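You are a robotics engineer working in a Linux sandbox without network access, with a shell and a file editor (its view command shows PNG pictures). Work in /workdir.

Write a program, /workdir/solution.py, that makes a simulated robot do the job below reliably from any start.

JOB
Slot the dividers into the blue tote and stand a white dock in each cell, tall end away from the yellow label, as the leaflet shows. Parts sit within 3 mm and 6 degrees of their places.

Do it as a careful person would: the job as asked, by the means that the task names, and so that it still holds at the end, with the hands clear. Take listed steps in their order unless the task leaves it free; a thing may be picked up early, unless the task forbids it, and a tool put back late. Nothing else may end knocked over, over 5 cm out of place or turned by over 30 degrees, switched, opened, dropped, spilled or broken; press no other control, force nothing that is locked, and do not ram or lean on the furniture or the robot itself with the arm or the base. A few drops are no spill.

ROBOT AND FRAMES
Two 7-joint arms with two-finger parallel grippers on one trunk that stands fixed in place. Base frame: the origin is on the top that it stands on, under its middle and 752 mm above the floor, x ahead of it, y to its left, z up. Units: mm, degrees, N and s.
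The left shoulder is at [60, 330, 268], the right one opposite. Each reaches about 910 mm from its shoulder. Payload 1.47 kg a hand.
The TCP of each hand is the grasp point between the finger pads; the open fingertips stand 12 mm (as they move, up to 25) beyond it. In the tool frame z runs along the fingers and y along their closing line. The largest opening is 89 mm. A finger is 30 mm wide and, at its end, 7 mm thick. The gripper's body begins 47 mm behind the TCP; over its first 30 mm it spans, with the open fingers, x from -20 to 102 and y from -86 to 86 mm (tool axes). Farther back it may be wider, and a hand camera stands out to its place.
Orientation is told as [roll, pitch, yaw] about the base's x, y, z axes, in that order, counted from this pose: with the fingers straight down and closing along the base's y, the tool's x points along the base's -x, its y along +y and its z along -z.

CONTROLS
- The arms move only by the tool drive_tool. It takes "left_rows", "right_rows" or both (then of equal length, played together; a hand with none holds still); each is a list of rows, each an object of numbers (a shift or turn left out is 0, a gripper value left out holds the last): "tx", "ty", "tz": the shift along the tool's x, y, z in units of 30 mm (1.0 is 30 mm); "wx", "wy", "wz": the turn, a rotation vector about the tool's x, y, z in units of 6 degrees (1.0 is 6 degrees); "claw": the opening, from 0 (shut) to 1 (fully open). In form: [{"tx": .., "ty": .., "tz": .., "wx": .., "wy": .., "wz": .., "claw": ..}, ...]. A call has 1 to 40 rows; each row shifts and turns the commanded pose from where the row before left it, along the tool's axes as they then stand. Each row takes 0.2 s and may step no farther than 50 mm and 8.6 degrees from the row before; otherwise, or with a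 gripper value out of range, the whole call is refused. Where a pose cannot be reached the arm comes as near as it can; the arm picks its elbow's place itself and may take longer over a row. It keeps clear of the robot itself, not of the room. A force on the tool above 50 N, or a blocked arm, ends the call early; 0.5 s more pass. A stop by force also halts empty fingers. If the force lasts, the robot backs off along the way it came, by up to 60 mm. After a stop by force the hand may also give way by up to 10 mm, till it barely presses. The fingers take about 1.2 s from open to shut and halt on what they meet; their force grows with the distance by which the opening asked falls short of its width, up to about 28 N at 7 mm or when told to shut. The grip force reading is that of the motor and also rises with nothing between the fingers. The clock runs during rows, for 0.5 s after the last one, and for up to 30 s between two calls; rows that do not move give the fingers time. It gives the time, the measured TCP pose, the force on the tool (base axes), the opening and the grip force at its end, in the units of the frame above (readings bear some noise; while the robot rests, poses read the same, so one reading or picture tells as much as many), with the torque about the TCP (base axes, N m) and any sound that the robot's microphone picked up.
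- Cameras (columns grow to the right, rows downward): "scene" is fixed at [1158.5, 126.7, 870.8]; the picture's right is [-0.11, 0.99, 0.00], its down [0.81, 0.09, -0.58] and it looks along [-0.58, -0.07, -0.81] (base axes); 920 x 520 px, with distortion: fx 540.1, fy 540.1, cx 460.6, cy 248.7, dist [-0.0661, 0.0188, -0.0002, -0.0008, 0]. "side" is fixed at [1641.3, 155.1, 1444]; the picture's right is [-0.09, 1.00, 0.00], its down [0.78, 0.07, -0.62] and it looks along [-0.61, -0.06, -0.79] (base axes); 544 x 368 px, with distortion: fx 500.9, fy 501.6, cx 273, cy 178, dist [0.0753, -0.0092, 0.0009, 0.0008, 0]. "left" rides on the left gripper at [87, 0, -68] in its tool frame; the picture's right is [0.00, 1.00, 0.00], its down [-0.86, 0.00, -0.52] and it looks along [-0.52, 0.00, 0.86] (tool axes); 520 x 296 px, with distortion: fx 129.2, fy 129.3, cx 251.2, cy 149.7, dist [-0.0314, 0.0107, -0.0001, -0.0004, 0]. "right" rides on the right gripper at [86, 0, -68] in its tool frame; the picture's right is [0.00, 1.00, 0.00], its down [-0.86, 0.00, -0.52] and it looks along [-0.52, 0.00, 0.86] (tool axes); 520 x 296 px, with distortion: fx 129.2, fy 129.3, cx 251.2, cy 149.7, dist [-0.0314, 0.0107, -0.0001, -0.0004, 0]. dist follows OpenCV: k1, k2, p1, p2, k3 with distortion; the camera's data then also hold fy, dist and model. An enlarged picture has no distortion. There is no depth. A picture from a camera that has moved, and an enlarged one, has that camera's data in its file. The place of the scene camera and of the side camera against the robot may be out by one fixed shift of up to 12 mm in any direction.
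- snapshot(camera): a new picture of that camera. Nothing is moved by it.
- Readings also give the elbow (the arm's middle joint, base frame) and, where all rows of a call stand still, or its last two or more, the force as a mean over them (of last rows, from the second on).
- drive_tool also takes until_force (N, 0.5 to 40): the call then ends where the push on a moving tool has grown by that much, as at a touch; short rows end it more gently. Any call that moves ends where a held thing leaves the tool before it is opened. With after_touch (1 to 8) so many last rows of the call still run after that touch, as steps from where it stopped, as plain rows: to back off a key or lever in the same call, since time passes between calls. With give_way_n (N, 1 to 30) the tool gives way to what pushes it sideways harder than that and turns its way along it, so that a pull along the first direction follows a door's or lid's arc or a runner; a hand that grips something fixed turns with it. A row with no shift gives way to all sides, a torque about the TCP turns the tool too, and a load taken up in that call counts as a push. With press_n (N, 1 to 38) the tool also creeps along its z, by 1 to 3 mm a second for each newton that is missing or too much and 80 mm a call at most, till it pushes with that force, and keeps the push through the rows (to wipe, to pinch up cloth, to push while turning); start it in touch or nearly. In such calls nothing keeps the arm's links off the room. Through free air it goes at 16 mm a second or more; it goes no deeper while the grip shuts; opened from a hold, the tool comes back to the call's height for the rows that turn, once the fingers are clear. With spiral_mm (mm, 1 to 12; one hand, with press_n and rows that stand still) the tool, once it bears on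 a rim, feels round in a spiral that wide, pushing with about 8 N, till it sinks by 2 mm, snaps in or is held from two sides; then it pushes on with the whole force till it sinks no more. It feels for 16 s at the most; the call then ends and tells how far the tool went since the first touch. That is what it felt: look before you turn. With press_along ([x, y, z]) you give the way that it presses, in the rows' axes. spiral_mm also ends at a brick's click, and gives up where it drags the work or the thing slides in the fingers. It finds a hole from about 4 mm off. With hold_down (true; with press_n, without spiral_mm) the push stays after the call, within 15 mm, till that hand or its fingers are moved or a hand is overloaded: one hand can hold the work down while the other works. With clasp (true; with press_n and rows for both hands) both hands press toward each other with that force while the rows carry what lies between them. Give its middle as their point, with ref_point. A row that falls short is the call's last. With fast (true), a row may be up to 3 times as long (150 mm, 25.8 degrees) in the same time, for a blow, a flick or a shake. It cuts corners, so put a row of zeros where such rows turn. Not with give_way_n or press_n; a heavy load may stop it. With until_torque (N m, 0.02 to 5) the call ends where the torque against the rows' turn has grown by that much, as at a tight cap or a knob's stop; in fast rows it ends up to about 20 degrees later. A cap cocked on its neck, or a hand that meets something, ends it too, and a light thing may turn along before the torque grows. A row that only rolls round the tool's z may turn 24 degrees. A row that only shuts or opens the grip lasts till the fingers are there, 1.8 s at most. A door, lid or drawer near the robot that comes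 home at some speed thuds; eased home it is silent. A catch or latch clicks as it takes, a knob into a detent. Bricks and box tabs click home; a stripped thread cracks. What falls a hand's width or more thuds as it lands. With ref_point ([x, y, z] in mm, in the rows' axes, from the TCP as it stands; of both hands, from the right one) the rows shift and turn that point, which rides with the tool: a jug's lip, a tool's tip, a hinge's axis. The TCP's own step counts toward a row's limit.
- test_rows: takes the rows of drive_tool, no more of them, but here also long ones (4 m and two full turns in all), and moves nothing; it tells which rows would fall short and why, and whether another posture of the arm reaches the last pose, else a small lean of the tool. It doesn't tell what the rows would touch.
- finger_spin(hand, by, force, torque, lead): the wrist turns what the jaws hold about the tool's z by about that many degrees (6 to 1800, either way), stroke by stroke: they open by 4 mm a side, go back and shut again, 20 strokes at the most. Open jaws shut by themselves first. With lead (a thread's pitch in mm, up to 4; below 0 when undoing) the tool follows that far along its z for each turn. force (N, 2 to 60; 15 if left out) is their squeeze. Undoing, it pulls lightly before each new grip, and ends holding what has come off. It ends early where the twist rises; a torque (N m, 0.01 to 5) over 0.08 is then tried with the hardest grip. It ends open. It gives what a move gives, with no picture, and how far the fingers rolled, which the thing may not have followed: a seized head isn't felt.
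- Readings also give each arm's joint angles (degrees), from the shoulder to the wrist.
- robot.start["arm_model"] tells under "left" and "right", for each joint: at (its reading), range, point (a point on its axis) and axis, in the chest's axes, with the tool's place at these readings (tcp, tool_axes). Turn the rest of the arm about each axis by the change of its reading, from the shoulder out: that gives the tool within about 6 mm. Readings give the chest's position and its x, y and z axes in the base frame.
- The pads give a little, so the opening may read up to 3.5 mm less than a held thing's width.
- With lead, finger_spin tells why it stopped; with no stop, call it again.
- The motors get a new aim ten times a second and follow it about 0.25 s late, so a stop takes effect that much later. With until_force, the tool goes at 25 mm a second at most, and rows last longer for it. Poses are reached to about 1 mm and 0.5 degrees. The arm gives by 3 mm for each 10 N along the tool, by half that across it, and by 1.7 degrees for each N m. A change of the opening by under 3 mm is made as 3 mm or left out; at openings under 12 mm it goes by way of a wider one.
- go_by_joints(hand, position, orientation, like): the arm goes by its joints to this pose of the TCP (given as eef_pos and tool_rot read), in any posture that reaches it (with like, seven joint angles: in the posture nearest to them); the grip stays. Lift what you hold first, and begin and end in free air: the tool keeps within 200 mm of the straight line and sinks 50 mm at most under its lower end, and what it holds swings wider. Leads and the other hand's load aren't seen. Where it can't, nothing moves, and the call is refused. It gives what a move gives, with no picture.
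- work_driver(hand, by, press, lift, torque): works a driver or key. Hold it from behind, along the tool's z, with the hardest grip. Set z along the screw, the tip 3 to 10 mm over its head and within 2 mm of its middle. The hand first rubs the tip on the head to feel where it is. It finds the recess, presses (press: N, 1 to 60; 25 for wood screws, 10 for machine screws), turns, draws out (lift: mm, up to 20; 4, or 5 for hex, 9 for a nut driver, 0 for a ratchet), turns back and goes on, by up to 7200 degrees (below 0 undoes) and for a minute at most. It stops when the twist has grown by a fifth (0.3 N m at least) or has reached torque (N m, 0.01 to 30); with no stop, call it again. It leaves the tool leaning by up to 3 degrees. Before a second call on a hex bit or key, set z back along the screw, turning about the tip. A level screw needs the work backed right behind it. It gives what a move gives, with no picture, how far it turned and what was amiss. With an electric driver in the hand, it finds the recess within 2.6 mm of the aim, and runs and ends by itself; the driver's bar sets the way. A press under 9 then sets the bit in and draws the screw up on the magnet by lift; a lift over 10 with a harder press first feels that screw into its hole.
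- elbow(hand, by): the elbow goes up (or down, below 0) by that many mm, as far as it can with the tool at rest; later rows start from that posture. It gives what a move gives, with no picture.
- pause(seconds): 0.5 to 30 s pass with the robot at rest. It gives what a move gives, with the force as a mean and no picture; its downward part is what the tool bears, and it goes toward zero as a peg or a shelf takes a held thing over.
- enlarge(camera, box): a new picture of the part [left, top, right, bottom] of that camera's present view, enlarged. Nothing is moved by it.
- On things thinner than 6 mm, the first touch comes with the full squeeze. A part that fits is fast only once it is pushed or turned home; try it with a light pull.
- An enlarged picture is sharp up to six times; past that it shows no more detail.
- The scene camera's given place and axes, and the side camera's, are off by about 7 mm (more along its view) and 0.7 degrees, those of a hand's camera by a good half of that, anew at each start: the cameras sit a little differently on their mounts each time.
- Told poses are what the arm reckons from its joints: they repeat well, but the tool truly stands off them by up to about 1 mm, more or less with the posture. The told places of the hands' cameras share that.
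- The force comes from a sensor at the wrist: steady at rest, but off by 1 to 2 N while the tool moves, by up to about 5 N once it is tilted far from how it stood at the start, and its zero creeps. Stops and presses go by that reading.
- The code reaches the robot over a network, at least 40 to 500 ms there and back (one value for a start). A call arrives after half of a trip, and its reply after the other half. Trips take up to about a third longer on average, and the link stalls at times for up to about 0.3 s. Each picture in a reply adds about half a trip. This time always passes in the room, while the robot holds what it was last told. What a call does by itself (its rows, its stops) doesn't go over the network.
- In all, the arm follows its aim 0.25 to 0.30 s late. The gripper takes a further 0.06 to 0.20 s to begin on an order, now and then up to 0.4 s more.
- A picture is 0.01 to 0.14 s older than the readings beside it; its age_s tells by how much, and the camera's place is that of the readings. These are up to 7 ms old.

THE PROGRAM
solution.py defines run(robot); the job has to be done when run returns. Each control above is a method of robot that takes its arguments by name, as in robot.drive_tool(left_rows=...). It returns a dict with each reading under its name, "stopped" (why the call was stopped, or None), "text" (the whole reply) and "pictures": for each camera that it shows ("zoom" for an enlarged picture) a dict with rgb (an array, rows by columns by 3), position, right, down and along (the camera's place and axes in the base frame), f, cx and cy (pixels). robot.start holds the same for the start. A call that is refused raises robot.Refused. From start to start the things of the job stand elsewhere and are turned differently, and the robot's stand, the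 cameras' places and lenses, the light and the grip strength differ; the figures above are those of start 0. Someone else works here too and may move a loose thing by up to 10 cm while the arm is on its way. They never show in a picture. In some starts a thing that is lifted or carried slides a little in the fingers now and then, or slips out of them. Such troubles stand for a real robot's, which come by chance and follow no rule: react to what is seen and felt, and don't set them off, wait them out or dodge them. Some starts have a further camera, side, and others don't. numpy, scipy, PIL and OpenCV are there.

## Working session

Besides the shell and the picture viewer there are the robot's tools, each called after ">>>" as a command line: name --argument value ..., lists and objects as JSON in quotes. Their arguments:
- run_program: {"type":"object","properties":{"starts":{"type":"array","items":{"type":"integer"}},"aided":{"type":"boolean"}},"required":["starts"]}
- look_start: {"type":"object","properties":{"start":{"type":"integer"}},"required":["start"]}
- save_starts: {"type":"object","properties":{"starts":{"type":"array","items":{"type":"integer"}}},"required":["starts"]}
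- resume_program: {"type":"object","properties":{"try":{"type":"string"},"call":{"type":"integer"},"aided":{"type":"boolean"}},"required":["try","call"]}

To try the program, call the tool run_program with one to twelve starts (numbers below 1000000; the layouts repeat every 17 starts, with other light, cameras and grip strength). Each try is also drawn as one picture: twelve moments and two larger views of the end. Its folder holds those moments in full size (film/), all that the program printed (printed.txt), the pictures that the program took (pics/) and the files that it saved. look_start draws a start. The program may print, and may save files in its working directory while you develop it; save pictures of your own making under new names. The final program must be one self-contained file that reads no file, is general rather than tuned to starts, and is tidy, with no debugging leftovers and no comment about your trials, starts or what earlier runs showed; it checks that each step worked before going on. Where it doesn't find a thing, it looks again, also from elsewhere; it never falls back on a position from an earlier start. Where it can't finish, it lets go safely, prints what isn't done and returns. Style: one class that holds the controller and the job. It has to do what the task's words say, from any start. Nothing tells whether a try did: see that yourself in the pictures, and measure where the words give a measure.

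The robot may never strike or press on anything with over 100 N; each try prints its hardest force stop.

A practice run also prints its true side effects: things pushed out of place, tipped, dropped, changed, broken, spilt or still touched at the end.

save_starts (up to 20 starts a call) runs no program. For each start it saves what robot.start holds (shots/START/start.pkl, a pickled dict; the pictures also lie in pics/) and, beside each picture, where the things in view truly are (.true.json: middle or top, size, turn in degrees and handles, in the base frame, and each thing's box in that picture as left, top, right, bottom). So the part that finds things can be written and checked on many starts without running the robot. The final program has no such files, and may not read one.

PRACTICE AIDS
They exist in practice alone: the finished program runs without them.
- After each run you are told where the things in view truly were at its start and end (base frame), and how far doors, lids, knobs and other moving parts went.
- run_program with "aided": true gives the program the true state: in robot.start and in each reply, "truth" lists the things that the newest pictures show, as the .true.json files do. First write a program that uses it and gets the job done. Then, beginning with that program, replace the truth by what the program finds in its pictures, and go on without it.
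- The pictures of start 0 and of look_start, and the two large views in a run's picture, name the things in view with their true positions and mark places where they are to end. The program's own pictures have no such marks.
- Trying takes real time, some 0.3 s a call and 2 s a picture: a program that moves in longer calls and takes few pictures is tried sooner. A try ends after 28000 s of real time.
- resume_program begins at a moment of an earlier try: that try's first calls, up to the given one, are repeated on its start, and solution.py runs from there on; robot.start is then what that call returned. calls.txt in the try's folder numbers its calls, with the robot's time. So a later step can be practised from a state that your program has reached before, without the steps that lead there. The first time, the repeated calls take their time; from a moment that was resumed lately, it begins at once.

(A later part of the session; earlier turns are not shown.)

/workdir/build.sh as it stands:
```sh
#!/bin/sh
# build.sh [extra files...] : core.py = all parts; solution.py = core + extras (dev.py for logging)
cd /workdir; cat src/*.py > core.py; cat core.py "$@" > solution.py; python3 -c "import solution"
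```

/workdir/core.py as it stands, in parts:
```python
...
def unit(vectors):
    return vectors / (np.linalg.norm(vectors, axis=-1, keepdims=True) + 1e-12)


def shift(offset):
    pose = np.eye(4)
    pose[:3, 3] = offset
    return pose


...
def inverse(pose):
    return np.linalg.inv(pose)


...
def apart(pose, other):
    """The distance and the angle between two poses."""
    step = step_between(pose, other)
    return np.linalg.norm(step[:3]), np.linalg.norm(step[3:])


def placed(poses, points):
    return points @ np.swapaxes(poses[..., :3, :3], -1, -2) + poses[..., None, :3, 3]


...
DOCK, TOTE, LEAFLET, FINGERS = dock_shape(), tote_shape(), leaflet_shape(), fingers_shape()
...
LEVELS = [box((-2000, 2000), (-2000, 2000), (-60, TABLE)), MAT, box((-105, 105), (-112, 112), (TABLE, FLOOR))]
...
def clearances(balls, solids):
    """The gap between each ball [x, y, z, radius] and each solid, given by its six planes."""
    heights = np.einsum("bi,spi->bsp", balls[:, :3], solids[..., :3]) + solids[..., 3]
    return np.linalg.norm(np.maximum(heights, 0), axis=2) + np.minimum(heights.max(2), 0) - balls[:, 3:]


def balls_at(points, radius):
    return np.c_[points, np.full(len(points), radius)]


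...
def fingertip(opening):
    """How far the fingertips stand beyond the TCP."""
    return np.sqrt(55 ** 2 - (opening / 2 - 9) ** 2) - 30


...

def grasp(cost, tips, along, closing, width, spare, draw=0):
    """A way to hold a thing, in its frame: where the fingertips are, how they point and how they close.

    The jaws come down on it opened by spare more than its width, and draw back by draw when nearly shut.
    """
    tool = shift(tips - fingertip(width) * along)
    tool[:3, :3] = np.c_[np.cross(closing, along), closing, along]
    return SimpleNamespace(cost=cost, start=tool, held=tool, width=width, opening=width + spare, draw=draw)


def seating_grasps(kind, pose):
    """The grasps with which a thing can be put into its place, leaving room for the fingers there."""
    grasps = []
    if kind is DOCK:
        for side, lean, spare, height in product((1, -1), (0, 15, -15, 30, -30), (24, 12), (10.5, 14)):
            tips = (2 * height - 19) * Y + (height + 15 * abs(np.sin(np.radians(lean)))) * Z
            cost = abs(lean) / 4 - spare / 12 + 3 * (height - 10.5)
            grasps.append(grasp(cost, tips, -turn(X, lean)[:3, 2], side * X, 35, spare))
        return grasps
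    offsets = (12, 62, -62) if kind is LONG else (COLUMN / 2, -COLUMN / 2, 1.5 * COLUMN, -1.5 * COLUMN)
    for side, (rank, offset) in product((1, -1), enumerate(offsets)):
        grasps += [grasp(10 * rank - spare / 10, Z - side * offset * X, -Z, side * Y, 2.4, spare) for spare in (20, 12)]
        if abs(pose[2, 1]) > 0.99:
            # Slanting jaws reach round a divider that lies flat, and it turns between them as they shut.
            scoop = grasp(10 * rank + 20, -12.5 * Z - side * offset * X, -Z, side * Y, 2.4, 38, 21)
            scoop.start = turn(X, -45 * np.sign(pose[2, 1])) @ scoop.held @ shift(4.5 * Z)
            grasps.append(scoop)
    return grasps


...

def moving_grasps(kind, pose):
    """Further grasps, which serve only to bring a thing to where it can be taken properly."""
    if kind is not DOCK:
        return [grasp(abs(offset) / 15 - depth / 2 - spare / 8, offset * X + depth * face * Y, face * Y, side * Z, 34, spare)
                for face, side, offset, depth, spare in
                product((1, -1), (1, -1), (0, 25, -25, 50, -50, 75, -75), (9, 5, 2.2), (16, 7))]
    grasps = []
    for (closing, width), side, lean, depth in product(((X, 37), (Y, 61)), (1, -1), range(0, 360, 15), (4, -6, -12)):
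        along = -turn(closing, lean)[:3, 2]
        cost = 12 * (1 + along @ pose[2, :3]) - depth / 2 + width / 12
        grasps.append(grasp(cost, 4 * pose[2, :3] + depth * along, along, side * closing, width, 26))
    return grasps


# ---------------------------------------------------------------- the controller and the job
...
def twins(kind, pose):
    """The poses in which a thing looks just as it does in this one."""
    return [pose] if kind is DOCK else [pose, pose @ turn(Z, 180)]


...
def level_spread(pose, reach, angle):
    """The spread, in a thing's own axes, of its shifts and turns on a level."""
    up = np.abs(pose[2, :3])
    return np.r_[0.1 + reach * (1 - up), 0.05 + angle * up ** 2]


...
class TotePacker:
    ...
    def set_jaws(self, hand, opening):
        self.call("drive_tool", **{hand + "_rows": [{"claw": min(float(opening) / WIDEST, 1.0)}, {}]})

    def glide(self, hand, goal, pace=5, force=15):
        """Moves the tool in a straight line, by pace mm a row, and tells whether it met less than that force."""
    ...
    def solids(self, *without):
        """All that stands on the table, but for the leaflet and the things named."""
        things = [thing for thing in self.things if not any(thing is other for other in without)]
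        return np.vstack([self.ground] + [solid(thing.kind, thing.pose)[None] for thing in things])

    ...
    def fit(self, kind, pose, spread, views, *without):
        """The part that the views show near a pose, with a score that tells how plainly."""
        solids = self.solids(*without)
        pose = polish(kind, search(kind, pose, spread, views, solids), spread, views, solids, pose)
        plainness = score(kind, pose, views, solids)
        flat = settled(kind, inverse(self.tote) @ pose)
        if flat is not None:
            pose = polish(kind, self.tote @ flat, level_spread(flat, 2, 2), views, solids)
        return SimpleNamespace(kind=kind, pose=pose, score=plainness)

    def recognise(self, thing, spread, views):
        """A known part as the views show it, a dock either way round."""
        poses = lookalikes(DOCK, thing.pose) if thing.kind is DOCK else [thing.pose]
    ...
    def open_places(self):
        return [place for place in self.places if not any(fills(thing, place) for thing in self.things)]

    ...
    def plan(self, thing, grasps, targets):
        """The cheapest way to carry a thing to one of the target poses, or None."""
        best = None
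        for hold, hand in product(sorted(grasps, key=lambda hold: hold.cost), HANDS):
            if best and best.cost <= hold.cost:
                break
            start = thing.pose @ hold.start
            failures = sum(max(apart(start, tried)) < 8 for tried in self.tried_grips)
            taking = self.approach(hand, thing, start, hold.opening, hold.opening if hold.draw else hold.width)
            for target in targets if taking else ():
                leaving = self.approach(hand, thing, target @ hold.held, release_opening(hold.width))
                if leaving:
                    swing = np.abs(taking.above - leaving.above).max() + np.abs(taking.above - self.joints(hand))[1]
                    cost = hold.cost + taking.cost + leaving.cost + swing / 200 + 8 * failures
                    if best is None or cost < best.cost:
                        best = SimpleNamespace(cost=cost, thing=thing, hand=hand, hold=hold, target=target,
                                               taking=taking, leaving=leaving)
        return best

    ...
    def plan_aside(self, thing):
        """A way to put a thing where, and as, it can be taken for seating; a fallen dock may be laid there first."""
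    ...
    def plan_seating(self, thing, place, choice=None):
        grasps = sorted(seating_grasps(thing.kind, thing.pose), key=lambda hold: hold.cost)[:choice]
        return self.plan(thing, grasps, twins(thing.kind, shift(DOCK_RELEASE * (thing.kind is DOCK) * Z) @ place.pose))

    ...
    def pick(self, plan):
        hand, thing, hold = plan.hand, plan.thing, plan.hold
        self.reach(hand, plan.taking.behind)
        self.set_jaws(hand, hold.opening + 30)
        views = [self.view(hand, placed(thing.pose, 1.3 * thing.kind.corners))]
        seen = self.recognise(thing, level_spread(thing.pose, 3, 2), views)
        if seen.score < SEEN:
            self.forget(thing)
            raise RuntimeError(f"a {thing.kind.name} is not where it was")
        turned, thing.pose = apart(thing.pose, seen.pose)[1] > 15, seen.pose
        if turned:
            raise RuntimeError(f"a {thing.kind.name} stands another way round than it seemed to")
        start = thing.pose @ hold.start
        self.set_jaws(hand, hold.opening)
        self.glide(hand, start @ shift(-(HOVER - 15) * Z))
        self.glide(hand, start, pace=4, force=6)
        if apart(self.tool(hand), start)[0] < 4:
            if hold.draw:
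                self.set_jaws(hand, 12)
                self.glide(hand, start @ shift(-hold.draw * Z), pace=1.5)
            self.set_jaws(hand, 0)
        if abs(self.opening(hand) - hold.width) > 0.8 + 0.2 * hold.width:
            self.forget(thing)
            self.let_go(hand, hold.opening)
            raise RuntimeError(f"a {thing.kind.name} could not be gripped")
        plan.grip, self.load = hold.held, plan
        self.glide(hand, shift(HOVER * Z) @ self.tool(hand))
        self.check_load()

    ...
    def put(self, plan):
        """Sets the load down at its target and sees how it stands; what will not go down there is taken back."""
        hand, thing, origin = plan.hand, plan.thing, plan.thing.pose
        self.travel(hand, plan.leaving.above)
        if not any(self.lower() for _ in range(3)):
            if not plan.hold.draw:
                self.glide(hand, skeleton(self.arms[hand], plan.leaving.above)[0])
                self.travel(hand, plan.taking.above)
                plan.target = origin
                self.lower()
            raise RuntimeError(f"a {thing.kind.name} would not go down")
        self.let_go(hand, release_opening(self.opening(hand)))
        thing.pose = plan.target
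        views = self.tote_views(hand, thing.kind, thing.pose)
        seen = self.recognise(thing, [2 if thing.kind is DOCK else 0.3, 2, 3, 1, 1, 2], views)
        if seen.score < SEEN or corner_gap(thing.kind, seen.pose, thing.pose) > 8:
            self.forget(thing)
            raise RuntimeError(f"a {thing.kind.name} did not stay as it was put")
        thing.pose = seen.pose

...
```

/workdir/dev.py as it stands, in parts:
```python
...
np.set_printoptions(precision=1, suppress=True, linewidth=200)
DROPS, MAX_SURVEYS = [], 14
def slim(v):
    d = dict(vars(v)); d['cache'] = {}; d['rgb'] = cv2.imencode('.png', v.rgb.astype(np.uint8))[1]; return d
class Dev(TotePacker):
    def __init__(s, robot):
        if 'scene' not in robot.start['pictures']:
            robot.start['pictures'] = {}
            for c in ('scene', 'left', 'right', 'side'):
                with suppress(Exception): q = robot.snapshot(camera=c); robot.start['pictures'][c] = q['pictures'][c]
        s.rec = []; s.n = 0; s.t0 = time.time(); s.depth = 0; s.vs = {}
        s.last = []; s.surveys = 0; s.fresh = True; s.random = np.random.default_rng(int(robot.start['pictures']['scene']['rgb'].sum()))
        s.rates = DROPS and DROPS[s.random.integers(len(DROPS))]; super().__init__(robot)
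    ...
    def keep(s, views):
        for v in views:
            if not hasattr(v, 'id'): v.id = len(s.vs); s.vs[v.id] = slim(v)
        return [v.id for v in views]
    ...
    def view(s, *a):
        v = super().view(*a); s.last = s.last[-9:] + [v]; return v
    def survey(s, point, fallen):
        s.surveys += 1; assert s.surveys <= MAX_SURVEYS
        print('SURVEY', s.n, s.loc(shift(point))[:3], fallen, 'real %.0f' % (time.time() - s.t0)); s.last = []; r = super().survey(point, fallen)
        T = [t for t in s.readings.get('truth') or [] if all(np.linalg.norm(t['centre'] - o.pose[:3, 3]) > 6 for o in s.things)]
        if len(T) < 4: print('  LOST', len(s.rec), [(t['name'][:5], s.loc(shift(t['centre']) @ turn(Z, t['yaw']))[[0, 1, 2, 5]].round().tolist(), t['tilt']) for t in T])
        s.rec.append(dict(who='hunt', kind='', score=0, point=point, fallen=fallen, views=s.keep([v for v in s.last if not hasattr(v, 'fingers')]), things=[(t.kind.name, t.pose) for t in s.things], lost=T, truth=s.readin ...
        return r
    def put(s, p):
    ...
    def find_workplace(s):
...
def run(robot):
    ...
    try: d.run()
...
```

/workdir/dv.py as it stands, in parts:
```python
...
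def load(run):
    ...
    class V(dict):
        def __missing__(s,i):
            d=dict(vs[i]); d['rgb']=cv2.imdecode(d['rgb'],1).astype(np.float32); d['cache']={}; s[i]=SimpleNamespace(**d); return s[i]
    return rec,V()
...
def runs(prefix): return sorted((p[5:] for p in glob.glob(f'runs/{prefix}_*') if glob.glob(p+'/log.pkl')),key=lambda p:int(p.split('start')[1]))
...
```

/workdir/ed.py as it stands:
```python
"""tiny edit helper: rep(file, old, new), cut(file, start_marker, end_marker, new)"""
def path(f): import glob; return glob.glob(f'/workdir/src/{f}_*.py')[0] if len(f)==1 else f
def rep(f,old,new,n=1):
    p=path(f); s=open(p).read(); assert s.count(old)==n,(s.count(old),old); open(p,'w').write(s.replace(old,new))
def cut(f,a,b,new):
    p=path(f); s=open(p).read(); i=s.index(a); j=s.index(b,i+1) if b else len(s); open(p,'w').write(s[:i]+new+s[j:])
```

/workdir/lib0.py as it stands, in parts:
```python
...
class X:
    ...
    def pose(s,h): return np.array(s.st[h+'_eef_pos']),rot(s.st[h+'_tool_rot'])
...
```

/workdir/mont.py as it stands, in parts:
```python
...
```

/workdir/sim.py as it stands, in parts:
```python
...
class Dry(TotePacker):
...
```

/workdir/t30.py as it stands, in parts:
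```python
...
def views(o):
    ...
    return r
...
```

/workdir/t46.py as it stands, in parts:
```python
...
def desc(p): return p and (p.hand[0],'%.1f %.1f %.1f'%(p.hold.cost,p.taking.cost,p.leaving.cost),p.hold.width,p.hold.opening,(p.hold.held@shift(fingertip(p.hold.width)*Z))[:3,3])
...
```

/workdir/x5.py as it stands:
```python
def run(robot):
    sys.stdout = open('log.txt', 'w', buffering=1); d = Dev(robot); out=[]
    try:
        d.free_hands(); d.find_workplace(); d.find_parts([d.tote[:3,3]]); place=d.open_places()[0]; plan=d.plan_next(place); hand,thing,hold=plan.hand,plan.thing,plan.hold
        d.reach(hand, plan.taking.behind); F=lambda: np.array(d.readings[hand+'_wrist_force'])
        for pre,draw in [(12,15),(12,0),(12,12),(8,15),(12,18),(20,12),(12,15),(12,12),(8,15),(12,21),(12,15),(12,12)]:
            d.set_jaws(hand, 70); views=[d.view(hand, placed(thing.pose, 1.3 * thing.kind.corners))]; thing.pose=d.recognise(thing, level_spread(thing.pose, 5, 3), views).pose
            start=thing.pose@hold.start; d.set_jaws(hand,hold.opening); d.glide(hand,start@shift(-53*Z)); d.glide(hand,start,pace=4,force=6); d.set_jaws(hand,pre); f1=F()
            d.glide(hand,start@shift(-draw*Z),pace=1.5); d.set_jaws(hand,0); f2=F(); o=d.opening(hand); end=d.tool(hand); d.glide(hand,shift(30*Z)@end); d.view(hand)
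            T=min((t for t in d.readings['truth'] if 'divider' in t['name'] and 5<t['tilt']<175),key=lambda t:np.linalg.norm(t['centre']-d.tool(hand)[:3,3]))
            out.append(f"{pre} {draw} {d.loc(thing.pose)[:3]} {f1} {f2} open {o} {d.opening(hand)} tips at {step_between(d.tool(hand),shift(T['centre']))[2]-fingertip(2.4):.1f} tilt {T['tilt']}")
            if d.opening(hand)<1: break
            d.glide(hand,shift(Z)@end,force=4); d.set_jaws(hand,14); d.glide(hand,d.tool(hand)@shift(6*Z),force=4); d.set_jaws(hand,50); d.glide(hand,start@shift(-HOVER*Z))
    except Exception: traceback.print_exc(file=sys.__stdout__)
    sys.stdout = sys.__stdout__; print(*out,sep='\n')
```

```bash
cd /workdir && python3 - <<'E'
from ed import *
rep('d','-12.5 * Z - side * offset * X, -Z, side * Y, 2.4, 38, 21)','-14 * Z - side * offset * X, -Z, side * Y, 2.4, 38, 13)')
rep('d','scoop.held @ shift(4.5 * Z)','scoop.held @ shift(3 * Z)')
rep('x5.py','[(12,15),(12,0),(12,12),(8,15),(12,18),(20,12),(12,15),(12,12),(8,15),(12,21),(12,15),(12,12)]','[(12,13),(12,10),(12,15)]*3+[(12,18)]*2')
rep('x5.py',"d.glide(hand,shift(Z)@end,force=4)","back=shift((d.tote[:3,3]-T['centre'])*[1,1,0]); start=back@start; d.glide(hand,back@shift(Z)@end,force=4)")
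E
./build.sh dev.py x5.py
```

```text
(no output)
```

>>> resume_program --try "023_start209" --call 182 --aided true

```text
start 209: the program ran to its end; ended at 719 s after 229 calls; force stops 0; side effects: none; picture: runs/030_start209/film.png
truly, at the start (base frame, mm): long divider middle [358.0, 35.0, 17.0], turned 38.0 degrees; long divider middle [335.0, 65.0, 17.0], turned 38.0 degrees; long divider middle [311.0, 95.0, 17.0], turned 38.0 degrees; cross divider middle [736.0, 331.0, 17.0], turned 38.0 degrees; cross divider middle [712.0, 361.0, 17.0], turned 38.0 degrees; white charging dock middle [512.0, -43.0, 24.0], turned 43.0 degrees; white charging dock middle [449.0, -92.0, 24.0], turned 38.0 degrees; white charging dock middle [382.0, -176.0, 24.0], turned 56.0 degrees; white charging dock middle [457.0, 26.0, 24.0], turned 42.0 degrees; white charging dock middle [397.0, -21.0, 24.0], turned 39.0 degrees; white charging dock middle [337.0, -68.0, 24.0], turned 35.0 degrees; white charging dock middle [775.0, 163.0, 24.0], turned 39.0 degrees; white charging dock middle [859.0, 157.0, 22.0], turned 33.0 degrees; white charging dock middle [702.0, 415.0, 24.0], turned 105.0 degrees; white charging dock middle [721.0, 233.0, 24.0], turned 42.0 degrees; white charging dock middle [780.0, 279.0, 24.0], turned 36.0 degrees
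truly, at the end (base frame, mm): long divider middle [358.0, 35.0, 17.0], turned 38.0 degrees; long divider middle [582.0, 136.0, 41.0], turned 45.0 degrees; long divider middle [628.0, 165.0, 21.0], turned -52.0 degrees; cross divider middle [736.0, 331.0, 17.0], turned 38.0 degrees; cross divider middle [712.0, 361.0, 17.0], turned 38.0 degrees; white charging dock middle [512.0, -43.0, 24.0], turned 43.0 degrees; white charging dock middle [449.0, -92.0, 24.0], turned 38.0 degrees; white charging dock middle [382.0, -176.0, 24.0], turned 56.0 degrees; white charging dock middle [457.0, 26.0, 24.0], turned 42.0 degrees; white charging dock middle [397.0, -21.0, 24.0], turned 39.0 degrees; white charging dock middle [337.0, -68.0, 24.0], turned 35.0 degrees; white charging dock middle [775.0, 163.0, 24.0], turned 39.0 degrees; white charging dock middle [860.0, 156.0, 22.0], turned 33.0 degrees; white charging dock middle [702.0, 415.0, 24.0], turned 105.0 degrees; white charging dock middle [721.0, 233.0, 24.0], turned 42.0 degrees; white charging dock middle [780.0, 279.0, 24.0], turned 36.0 degrees
12 13 [ 0.   2.4 40.2] [-0.7 -0.1  0.6] [-1.6  0.4  3.6] open 2.2 2.2 tips at -19.6 tilt 43
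12 10 [ 0.2  0.2 40.3] [0.  0.4 1.1] [-1.2  1.2  2.7] open 2.2 2.2 tips at -19.9 tilt 43
12 15 [ 1.  -0.2 40.4] [-0.4  0.  -0.1] [-1.8  1.6  3.3] open 2.2 2.2 tips at -15.5 tilt 43
12 13 [ 0.3  3.1 40.2] [-0.5 -0.1  0.4] [-1.3  0.8  2.1] open 2.2 2.2 tips at -18.8 tilt 43
12 10 [ 1.6 -0.  40.4] [-1.3  2.1  3.8] [-2.4  1.   5.2] open 2.2 2.2 tips at -25.3 tilt 43
12 15 [ 0.9  2.5 40.3] [-0.5 -0.4  0.4] [-0.6  0.   4.2] open 2.2 2.2 tips at -14.7 tilt 43
12 13 [ 1.   4.6 40.2] [-1.   1.9  4.2] [-2.   1.4  4.4] open 2.2 2.2 tips at -23.7 tilt 43
12 10 [ 0.8 -0.5 40.4] [-0.5 -0.1  1. ] [-1.1  0.7  3.4] open 2.2 2.2 tips at -20.7 tilt 43
12 15 [-0.7  4.3 40.2] [-0.2 -0.5 -0.4] [-1.   1.1  4.3] open 2.2 2.2 tips at -14.6 tilt 43
12 18 [ 0.8  4.1 40.3] [-0.5  0.1  0.4] [-1.7  2.3  5.1] open 2.2 2.2 tips at -10.8 tilt 43
12 18 [-0.2  5.9 40.2] [-0.4  0.1  1.3] [-2.   2.8  6.6] open 2.2 2.2 tips at -11.1 tilt 43
```

```bash
cd /workdir && python3 - <<'E'
from ed import *
rep('d','2.4, 38, 13)','2.4, 38, 15)')
rep('d','''    The jaws come down on it opened by spare more than its width, and draw back by draw when nearly shut.
''','''    The jaws come down on it opened by spare more than its width. When nearly shut they draw back by draw,
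    or, if that is negative, go on until they touch what the thing lies on.
''')
cut('d','        return [grasp(abs(offset) / 15','    grasps = []\n    for (closing','''        return [grasp(abs(offset) / 15 - depth / 2 - spare / 8, offset * X + depth * face * Y, face * Y, side * Z,
                      34, spare, draw) for face, side, offset, spare, (depth, draw) in
                product((1, -1), (1, -1), range(-80, 81, 10), (18, 10), ((9, 0), (5, 0), (1.2, -3)))]
''')
rep('f','''                self.set_jaws(hand, 12)
                self.glide(hand, start @ shift(-hold.draw * Z), pace=1.5)''','''                self.set_jaws(hand, hold.width + 10)
                self.glide(hand, start @ shift(-hold.draw * Z), pace=1.5, force=6)''')
rep('f','hold.opening if hold.draw else hold.width','hold.opening if hold.draw > 0 else hold.width')
rep('f','if not plan.hold.draw:','if plan.hold.draw <= 0:')
E
./build.sh dev.py; cat > t47.py <<'E'
"""planning for fallen parts seen in logs"""
from t46 import *
from multiprocessing import Pool
def job(run):
    rec,V=load(run); d=None; seen=[]
    for i,r in enumerate(rec):
        if r['who']!='hunt' or not r['fallen']: continue
        if not d: d=Dry(int(run[9:])%17); d.find_workplace()
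        M=d.tote@inverse(r['tote']); d.things=[SimpleNamespace(kind=K[k],pose=M@p,score=.6) for k,p in r['things']]; d.leaflet=M@r['leaflet']
        j=max(k for k in range(i) if rec[k]['who']!='survey'); C=[q for q in rec[j+1:i] if any(q['kind'] in t['name'] and np.linalg.norm(t['centre']-q['out'][:3,3])<5 for t in r['lost'])]
        if C and len(r['lost'])<3: q=max(C,key=lambda q:q['score']); d.things.append(SimpleNamespace(kind=K[q['kind']],pose=M@q['out'],score=1))
        for th in d.things:
            if th.pose[2,2]>.99 or sys.argv[2] not in th.kind.name or any(max(apart(th.pose,p))<12 for p in seen): continue
            seen+=twins(th.kind,th.pose); t=time.time(); pl=next(p for p in d.open_places() if p.kind is th.kind); p=d.plan_seating(th,pl) or d.plan_aside(th); P=inverse(d.tote)@th.pose
            print(run[:3],run[9:],i,th.kind.name[:5],P[:3,3].round(),'yaw %.0f pitch %.0f roll %.0f'%tuple(np.degrees([np.arctan(P[1,0]/P[0,0]),np.arcsin(abs(P[2,0])),abs(np.arctan2(P[2,1],P[2,2]))])),desc(p),'%.0fs'%(time.time()-t),flush=True)
with Pool(2) as p: p.map(job,sum((runs(x) for x in sys.argv[1].split(',')),[]),1)
E
OMP_NUM_THREADS=1 python3 t47.py 017,018,022,023 divider | sed 's/array//'
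```

```text
017 13 165 long  [-161.   49.   27.] yaw 31 pitch 4 roll 8 ('l', '8.0 0.0 0.5', 2.4, 22.4, ([-62.,   0.,   1.])) 0s
017 16 135 long  [-53.   4.  24.] yaw 67 pitch 8 roll 104 ('l', '-6.8 0.7 0.0', 34, 52, ([ 0., -9.,  0.])) 2s
017 18 145 long  [-193.   84.   38.] yaw 3 pitch 2 roll 90 ('l', '-2.9 3.1 0.0', 34, 52, ([ 0. , -1.2,  0. ])) 8s
022 200 167 long  [-122.   36.   45.] yaw 36 pitch 3 roll 100 ('l', '-4.8 0.0 0.0', 34, 52, ([-30.,  -9.,   0.])) 1s
017 18 226 long  [-0. 10. 36.] yaw -6 pitch 0 roll 71 ('l', '-6.8 0.0 0.0', 34, 52, ([0., 9., 0.])) 1s
022 201 134 long  [-106.   28.   42.] yaw 41 pitch 1 roll 93 ('l', '-2.8 0.0 0.1', 34, 52, ([60., -9.,  0.])) 2s
022 202 148 long  [-171.   64.   39.] yaw 24 pitch 3 roll 78 ('l', '-6.8 1.8 0.0', 34, 52, ([ 0., -9.,  0.])) 2s
022 201 185 long  [ 1.  1. 28.] yaw -1 pitch 8 roll 87 ('l', '-6.8 0.0 0.0', 34, 52, ([ 0., -9.,  0.])) 1s
022 202 200 long  [-18.  -8.   8.] yaw 60 pitch 0 roll 107 None 1s
022 202 251 long  [-29.  69.  30.] yaw 70 pitch 13 roll 97 ('l', '-6.1 0.1 0.0', 34, 52, ([10., -9.,  0.])) 1s
022 202 529 cross [  59. -124.   -8.] yaw -1 pitch 2 roll 68 None 1s
022 202 656 long  [-260.   11.    1.] yaw 61 pitch 0 roll 90 ('l', '1.8 8.5 0.0', 34, 52, ([70. ,  1.2,  0. ])) 3s
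022 203 142 long  [-206.   55.   30.] yaw 7 pitch 11 roll 128 ('r', '-2.1 2.3 0.0', 34, 52, ([70., -9.,  0.])) 2s
022 203 195 long  [-205.   48.   29.] yaw 3 pitch 11 roll 124 ('l', '-6.8 1.3 0.0', 34, 52, ([0., 9., 0.])) 1s
022 203 341 long  [-108.    9.   42.] yaw -0 pitch 2 roll 82 ('r', '-4.8 0.0 0.3', 34, 52, ([-30.,  -9.,   0.])) 1s
022 203 396 cross [202.  73.  34.] yaw 0 pitch 12 roll 179 None 1s
022 204 185 long  [-74.  15.  32.] yaw 44 pitch 13 roll 99 ('l', '-5.4 0.0 0.0', 34, 52, ([20., -9.,  0.])) 2s
022 204 242 long  [-205.   46.   37.] yaw 8 pitch 11 roll 4 ('l', '-2.0 0.2 0.0', 2.4, 22.4, ([12.,  0.,  1.])) 0s
022 205 138 long  [-214.  134.   11.] yaw 1 pitch 0 roll 84 None 1s
022 205 219 long  [-167.    8.   48.] yaw 32 pitch 3 roll 95 ('l', '20.0 12.8 3.2', 2.4, 40.4, ([ 12.,   0., -14.])) 0s
022 206 134 long  [-78.  18.  33.] yaw 44 pitch 13 roll 101 ('l', '-5.4 0.2 0.0', 34, 52, ([20., -9.,  0.])) 1s
022 206 245 long  [-135.   89.    1.] yaw -85 pitch 0 roll 92 None 1s
023 208 219 cross [161.  -9.  45.] yaw 1 pitch 2 roll 94 ('l', '-4.8 0.9 0.7', 34, 52, ([-30.,  -9.,   0.])) 1s
023 208 271 cross [163. -23.  44.] yaw 1 pitch 1 roll 94 ('l', '-4.8 2.1 0.7', 34, 52, ([-30.,  -9.,   0.])) 2s
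023 209 152 long  [-64.   9.  29.] yaw 50 pitch 11 roll 101 ('l', '-6.1 0.0 0.0', 34, 52, ([10., -9.,  0.])) 1s
023 209 202 long  [-53.   1.  23.] yaw 69 pitch 7 roll 107 ('l', '-6.1 1.9 0.0', 34, 52, ([-10.,  -9.,   0.])) 3s
023 209 254 long  [-4. -4. 40.] yaw 11 pitch 0 roll 88 ('r', '30.0 0.0 3.2', 2.4, 40.4, ([-62.,   0., -14.])) 0s
023 209 403 long  [-12.  10.  39.] yaw 9 pitch 1 roll 87 ('r', '30.0 0.0 3.2', 2.4, 40.4, ([-62.,   0., -14.])) 0s
023 209 502 long  [ 2. 10. 26.] yaw 40 pitch 11 roll 80 ('r', '-6.8 0.0 0.0', 34, 52, ([ 0., -9.,  0.])) 1s
023 209 802 long  [ 0.  5. 39.] yaw -1 pitch 0 roll 87 ('r', '20.0 0.0 3.2', 2.4, 40.4, ([ 12.,   0., -14.])) 0s
023 209 848 long  [ 5. -9. 28.] yaw 24 pitch 12 roll 83 ('l', '-6.8 0.0 0.0', 34, 52, ([ 0., -9.,  0.])) 1s
023 211 158 long  [-220.  103.   12.] yaw 11 pitch 0 roll 93 ('l', '-2.4 0.1 0.0', 34, 44, ([20.,  5.,  0.])) 3s
023 211 225 cross [ 61. -44.  39.] yaw -0 pitch 1 roll 89 ('l', '-5.4 0.1 1.6', 34, 52, ([20., -9.,  0.])) 1s
023 212 164 long  [-182.   19.   48.] yaw 28 pitch 1 roll 89 ('l', '-0.8 0.0 0.0', 34, 52, ([60., -5.,  0.])) 6s
023 212 221 long  [-10.  -8.  39.] yaw -19 pitch 1 roll 91 ('l', '40.0 0.0 3.3', 2.4, 40.4, ([ 62.,   0., -14.])) 0s
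023 213 166 long  [-224.   82.    8.] yaw -0 pitch 0 roll 57 None 1s
023 215 173 cross [25. 20. 41.] yaw 0 pitch 1 roll 87 ('l', '-2.9 0.0 3.9', 34, 52, ([ 0. , -1.2,  0. ])) 5s
```

```bash
cd /workdir && python3 - <<'E'
from ed import *
cut('d','def grasp(','def seating_grasps','''def grasp(cost, tips, along, closing, width, spare, press=0, draw=0):
    """A way to hold a thing, in its frame: where the fingertips are, how they point and how they close.

    The jaws come down opened by spare more than its width, go on by press to touch what it lies on,
    and draw back by draw when nearly shut.
    """
    tool = shift(tips - fingertip(width) * along)
    tool[:3, :3] = np.c_[np.cross(closing, along), closing, along]
    return SimpleNamespace(cost=cost, start=tool, held=tool, width=width, opening=width + spare, press=press, draw=draw)


''')
rep('d','2.4, 38, 15)','2.4, 38, draw=15)')
cut('d','def moving_grasps','    for (closing','''def moving_grasps(kind, pose):
    """Further grasps, which serve only to bring a thing to where it can be taken properly."""
    grasps = []
    if kind is not DOCK:
        down = -unit(pose[2, :3] * [0, 1, 1])
        through, (drop, span) = np.copysign(1, down[1]) * Y, np.abs(down[1:]) @ [[1.2, 34], [17, 2.4]]
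        for side, offset in product((1, -1), range(-80, 81, 10)):
            grasps += [grasp(abs(offset) / 15 - depth / 2 - spare / 8, offset * X + depth * through, through,
                             side * Z, 34, spare) for depth, spare in product((9, 5), (18, 10))]
            if span > 18:
                grasps.append(grasp(abs(offset) / 15, offset * X + drop * down, down, side * np.cross(X, down),
                                    span, 12, press=1.5))
        return grasps
''')
rep('f','''                self.set_jaws(hand, hold.width + 10)
                self.glide(hand, start @ shift(-hold.draw * Z), pace=1.5, force=6)''','''                self.set_jaws(hand, 12)
                self.glide(hand, start @ shift(-hold.draw * Z), pace=1.5)''')
rep('f','self.glide(hand, start, pace=4, force=6)','self.glide(hand, start @ shift(hold.press * Z), pace=4, force=6)')
rep('f','hold.opening if hold.draw > 0 else hold.width','hold.opening if hold.draw else hold.width')
rep('f','if plan.hold.draw <= 0:','if not plan.hold.draw:')
rep('dev.py',"DROPS, MAX_SURVEYS = [], 14","DROPS, MAX_SURVEYS = [(.5,.25),(0.2,.5)], 8")
# keep dev views on disk instead of in memory
rep('dev.py',"v.id = len(s.vs); s.vs[v.id] = slim(v)","v.id = len(s.vs); s.vs[v.id] = s.vf.tell(); pickle.dump(slim(v), s.vf); s.vf.flush()")
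rep('dev.py',"s.vs = {}","s.vs = {}; s.vf = open('views.pkl', 'wb')")
rep('dev.py',"s.last = s.last[-9:] + [v]; return v","s.last += [v] * s.looking; return v")
rep('dev.py',"s.last = []; r = super().survey(point, fallen)","s.last = []; s.looking = 1; r = super().survey(point, fallen); s.looking = 0")
rep('dev.py',"tote=s.tote, leaflet=s.leaflet))\n","tote=s.tote, leaflet=s.leaflet)); s.last = []\n")
rep('dev.py',"s.last = []; s.surveys = 0;","s.last = []; s.looking = 0; s.surveys = 0;")
rep('dv.py',"d=dict(vs[i]);","d=vs[i]\n            if isinstance(d,int): f=open(f'runs/{run}/views.pkl','rb'); f.seek(d); d=pickle.load(f)\n            d=dict(d);")
E
./build.sh dev.py; OMP_NUM_THREADS=1 python3 t47.py 022,023 divider | sed 's/array//' | grep -v ", 34, \|2.4, "; OMP_NUM_THREADS=1 python3 t47.py 017,022,023 dock | sed 's/array//'; df -h /workdir | tail -1; du -sh runs
```

```text
022 202 200 long  [-18.  -8.   8.] yaw 60 pitch 0 roll 107 None 1s
022 202 529 cross [  59. -124.   -8.] yaw -1 pitch 2 roll 68 None 1s
022 202 656 long  [-260.   11.    1.] yaw 61 pitch 0 roll 90 ('l', '0.0 8.6 3.9', np.float64(34.00022243614918), np.float64(46.00022243614918), ([0. , 1.2, 0. ])) 2s
022 203 396 cross [202.  73.  34.] yaw 0 pitch 12 roll 179 None 1s
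022 205 138 long  [-214.  134.   11.] yaw 1 pitch 0 roll 84 None 1s
022 206 245 long  [-135.   89.    1.] yaw -85 pitch 0 roll 92 ('l', '5.3 12.8 1.4', np.float64(34.06966697993116), np.float64(46.06966697993116), ([80. ,  1.9,  0.1])) 1s
023 213 166 long  [-224.   82.    8.] yaw -0 pitch 0 roll 57 None 1s
023 215 173 cross [25. 20. 41.] yaw 0 pitch 1 roll 87 ('l', '2.0 5.7 0.1', np.float64(34.07452947415074), np.float64(46.07452947415074), ([30. , -2. , -0.1])) 6s
017 13 165 dock [310. 177.  21.] yaw -53 pitch 5 roll 8 ('l', '5.5 6.9 0.8', 35, 59, ([ 0.,  2., 18.])) 1s
017 14 264 dock [ 171. -167.   21.] yaw -29 pitch 1 roll 8 ('l', '12.7 12.9 0.0', 61, 87, ([-6.1,  0.6, 14.4])) 3s
017 16 135 dock [ 258. -161.   20.] yaw -1 pitch 0 roll 9 ('l', '5.5 4.1 0.3', 35, 59, ([ 0.,  2., 18.])) 0s
017 18 145 dock [ 162. -147.   23.] yaw -15 pitch 3 roll 12 None 1s
017 18 145 dock [312. 168.  22.] yaw 54 pitch 7 roll 6 ('l', '1.8 8.4 3.5', 35, 59, ([ 0. ,  2. , 14.4])) 1s
022 201 134 dock [ 172. -166.   21.] yaw -27 pitch 2 roll 8 ('l', '14.5 12.6 0.0', 61, 87, ([-8.6,  0.6, 12.4])) 2s
022 204 137 dock [ 177. -166.   21.] yaw 20 pitch 0 roll 11 None 1s
022 205 138 dock [ 161. -146.   22.] yaw -13 pitch 3 roll 14 None 1s
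022 205 138 dock [311. 171.  21.] yaw 53 pitch 7 roll 7 ('l', '1.8 7.7 0.5', 35, 59, ([ 0. ,  2. , 14.4])) 0s
022 207 181 dock [-228.  -55.   18.] yaw -70 pitch 81 roll 176 ('r', '13.7 0.4 0.0', 61, 87, ([-14.3,   0. ,   5.4])) 5s
022 207 213 dock [-73.   1.  42.] yaw -1 pitch 48 roll 2 ('r', '8.5 10.7 0.0', 35, 59, ([ 0.,  9., 14.])) 1s
023 209 152 dock [ 230. -150.   23.] yaw -4 pitch 1 roll 11 None 1s
023 209 955 dock [ 1. 16. 63.] yaw 10 pitch 10 roll 2 ('l', '-2.0 0.0 0.1', 35, 59, ([ 0. ,  2. , 10.5])) 0s
023 210 154 dock [ 157. -161.   21.] yaw -31 pitch 3 roll 8 None 1s
023 210 199 dock [-317.  -72.   18.] yaw -77 pitch 81 roll 175 ('r', '5.7 0.0 0.3', 61, 87, ([ 0.5,  0.1, -2.6])) 2s
023 210 243 dock [22.  3. 42.] yaw -6 pitch 49 roll 5 ('r', '17.0 8.6 0.0', 35, 47, ([ 0. ,  9. , 21.5])) 0s
023 213 606 dock [-369.  -92.   22.] yaw 41 pitch 6 roll 6 ('r', '-2.0 0.0 1.0', 35, 59, ([ 0. ,  2. , 10.5])) 0s
023 214 228 dock [ 74. -74.  42.] yaw -3 pitch 50 roll 1 ('l', '13.2 7.5 0.0', 35, 47, ([ 0. ,  9. , 17.9])) 1s
023 215 173 dock [-365. -119.   24.] yaw -88 pitch 2 roll 13 ('r', '-2.0 0.0 1.0', 35, 59, ([ 0. ,  2. , 10.5])) 0s
023 215 331 dock [-206.  -34.   33.] yaw 11 pitch 27 roll 135 None 2s
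023 215 331 dock [-204.  -36.   40.] yaw -35 pitch 44 roll 145 ('l', '13.2 3.0 0.0', 61, 87, ([-14.4,   1.6,  -5.5])) 3s
/dev/vda        252G   15G   67G  18% /
13G	runs
```

```bash
cd /workdir && python3 - <<'E'
from ed import *
rep('f','''level_spread(flat, 2, 2), views, solids)
''','''level_spread(flat, 2, 2), views, solids)
        elif kind is not DOCK:
            sunk = clearances(balls_at(placed(pose, kind.corners), 0), solids[:len(LEVELS)]).min(initial=0)
            pose = shift(-sunk * Z) @ pose
''')
E
./build.sh dev.py; rm -rf runs/00[1-7]_* runs/01[0-6]_*; du -sh runs
```

```text
7.9G	runs
```

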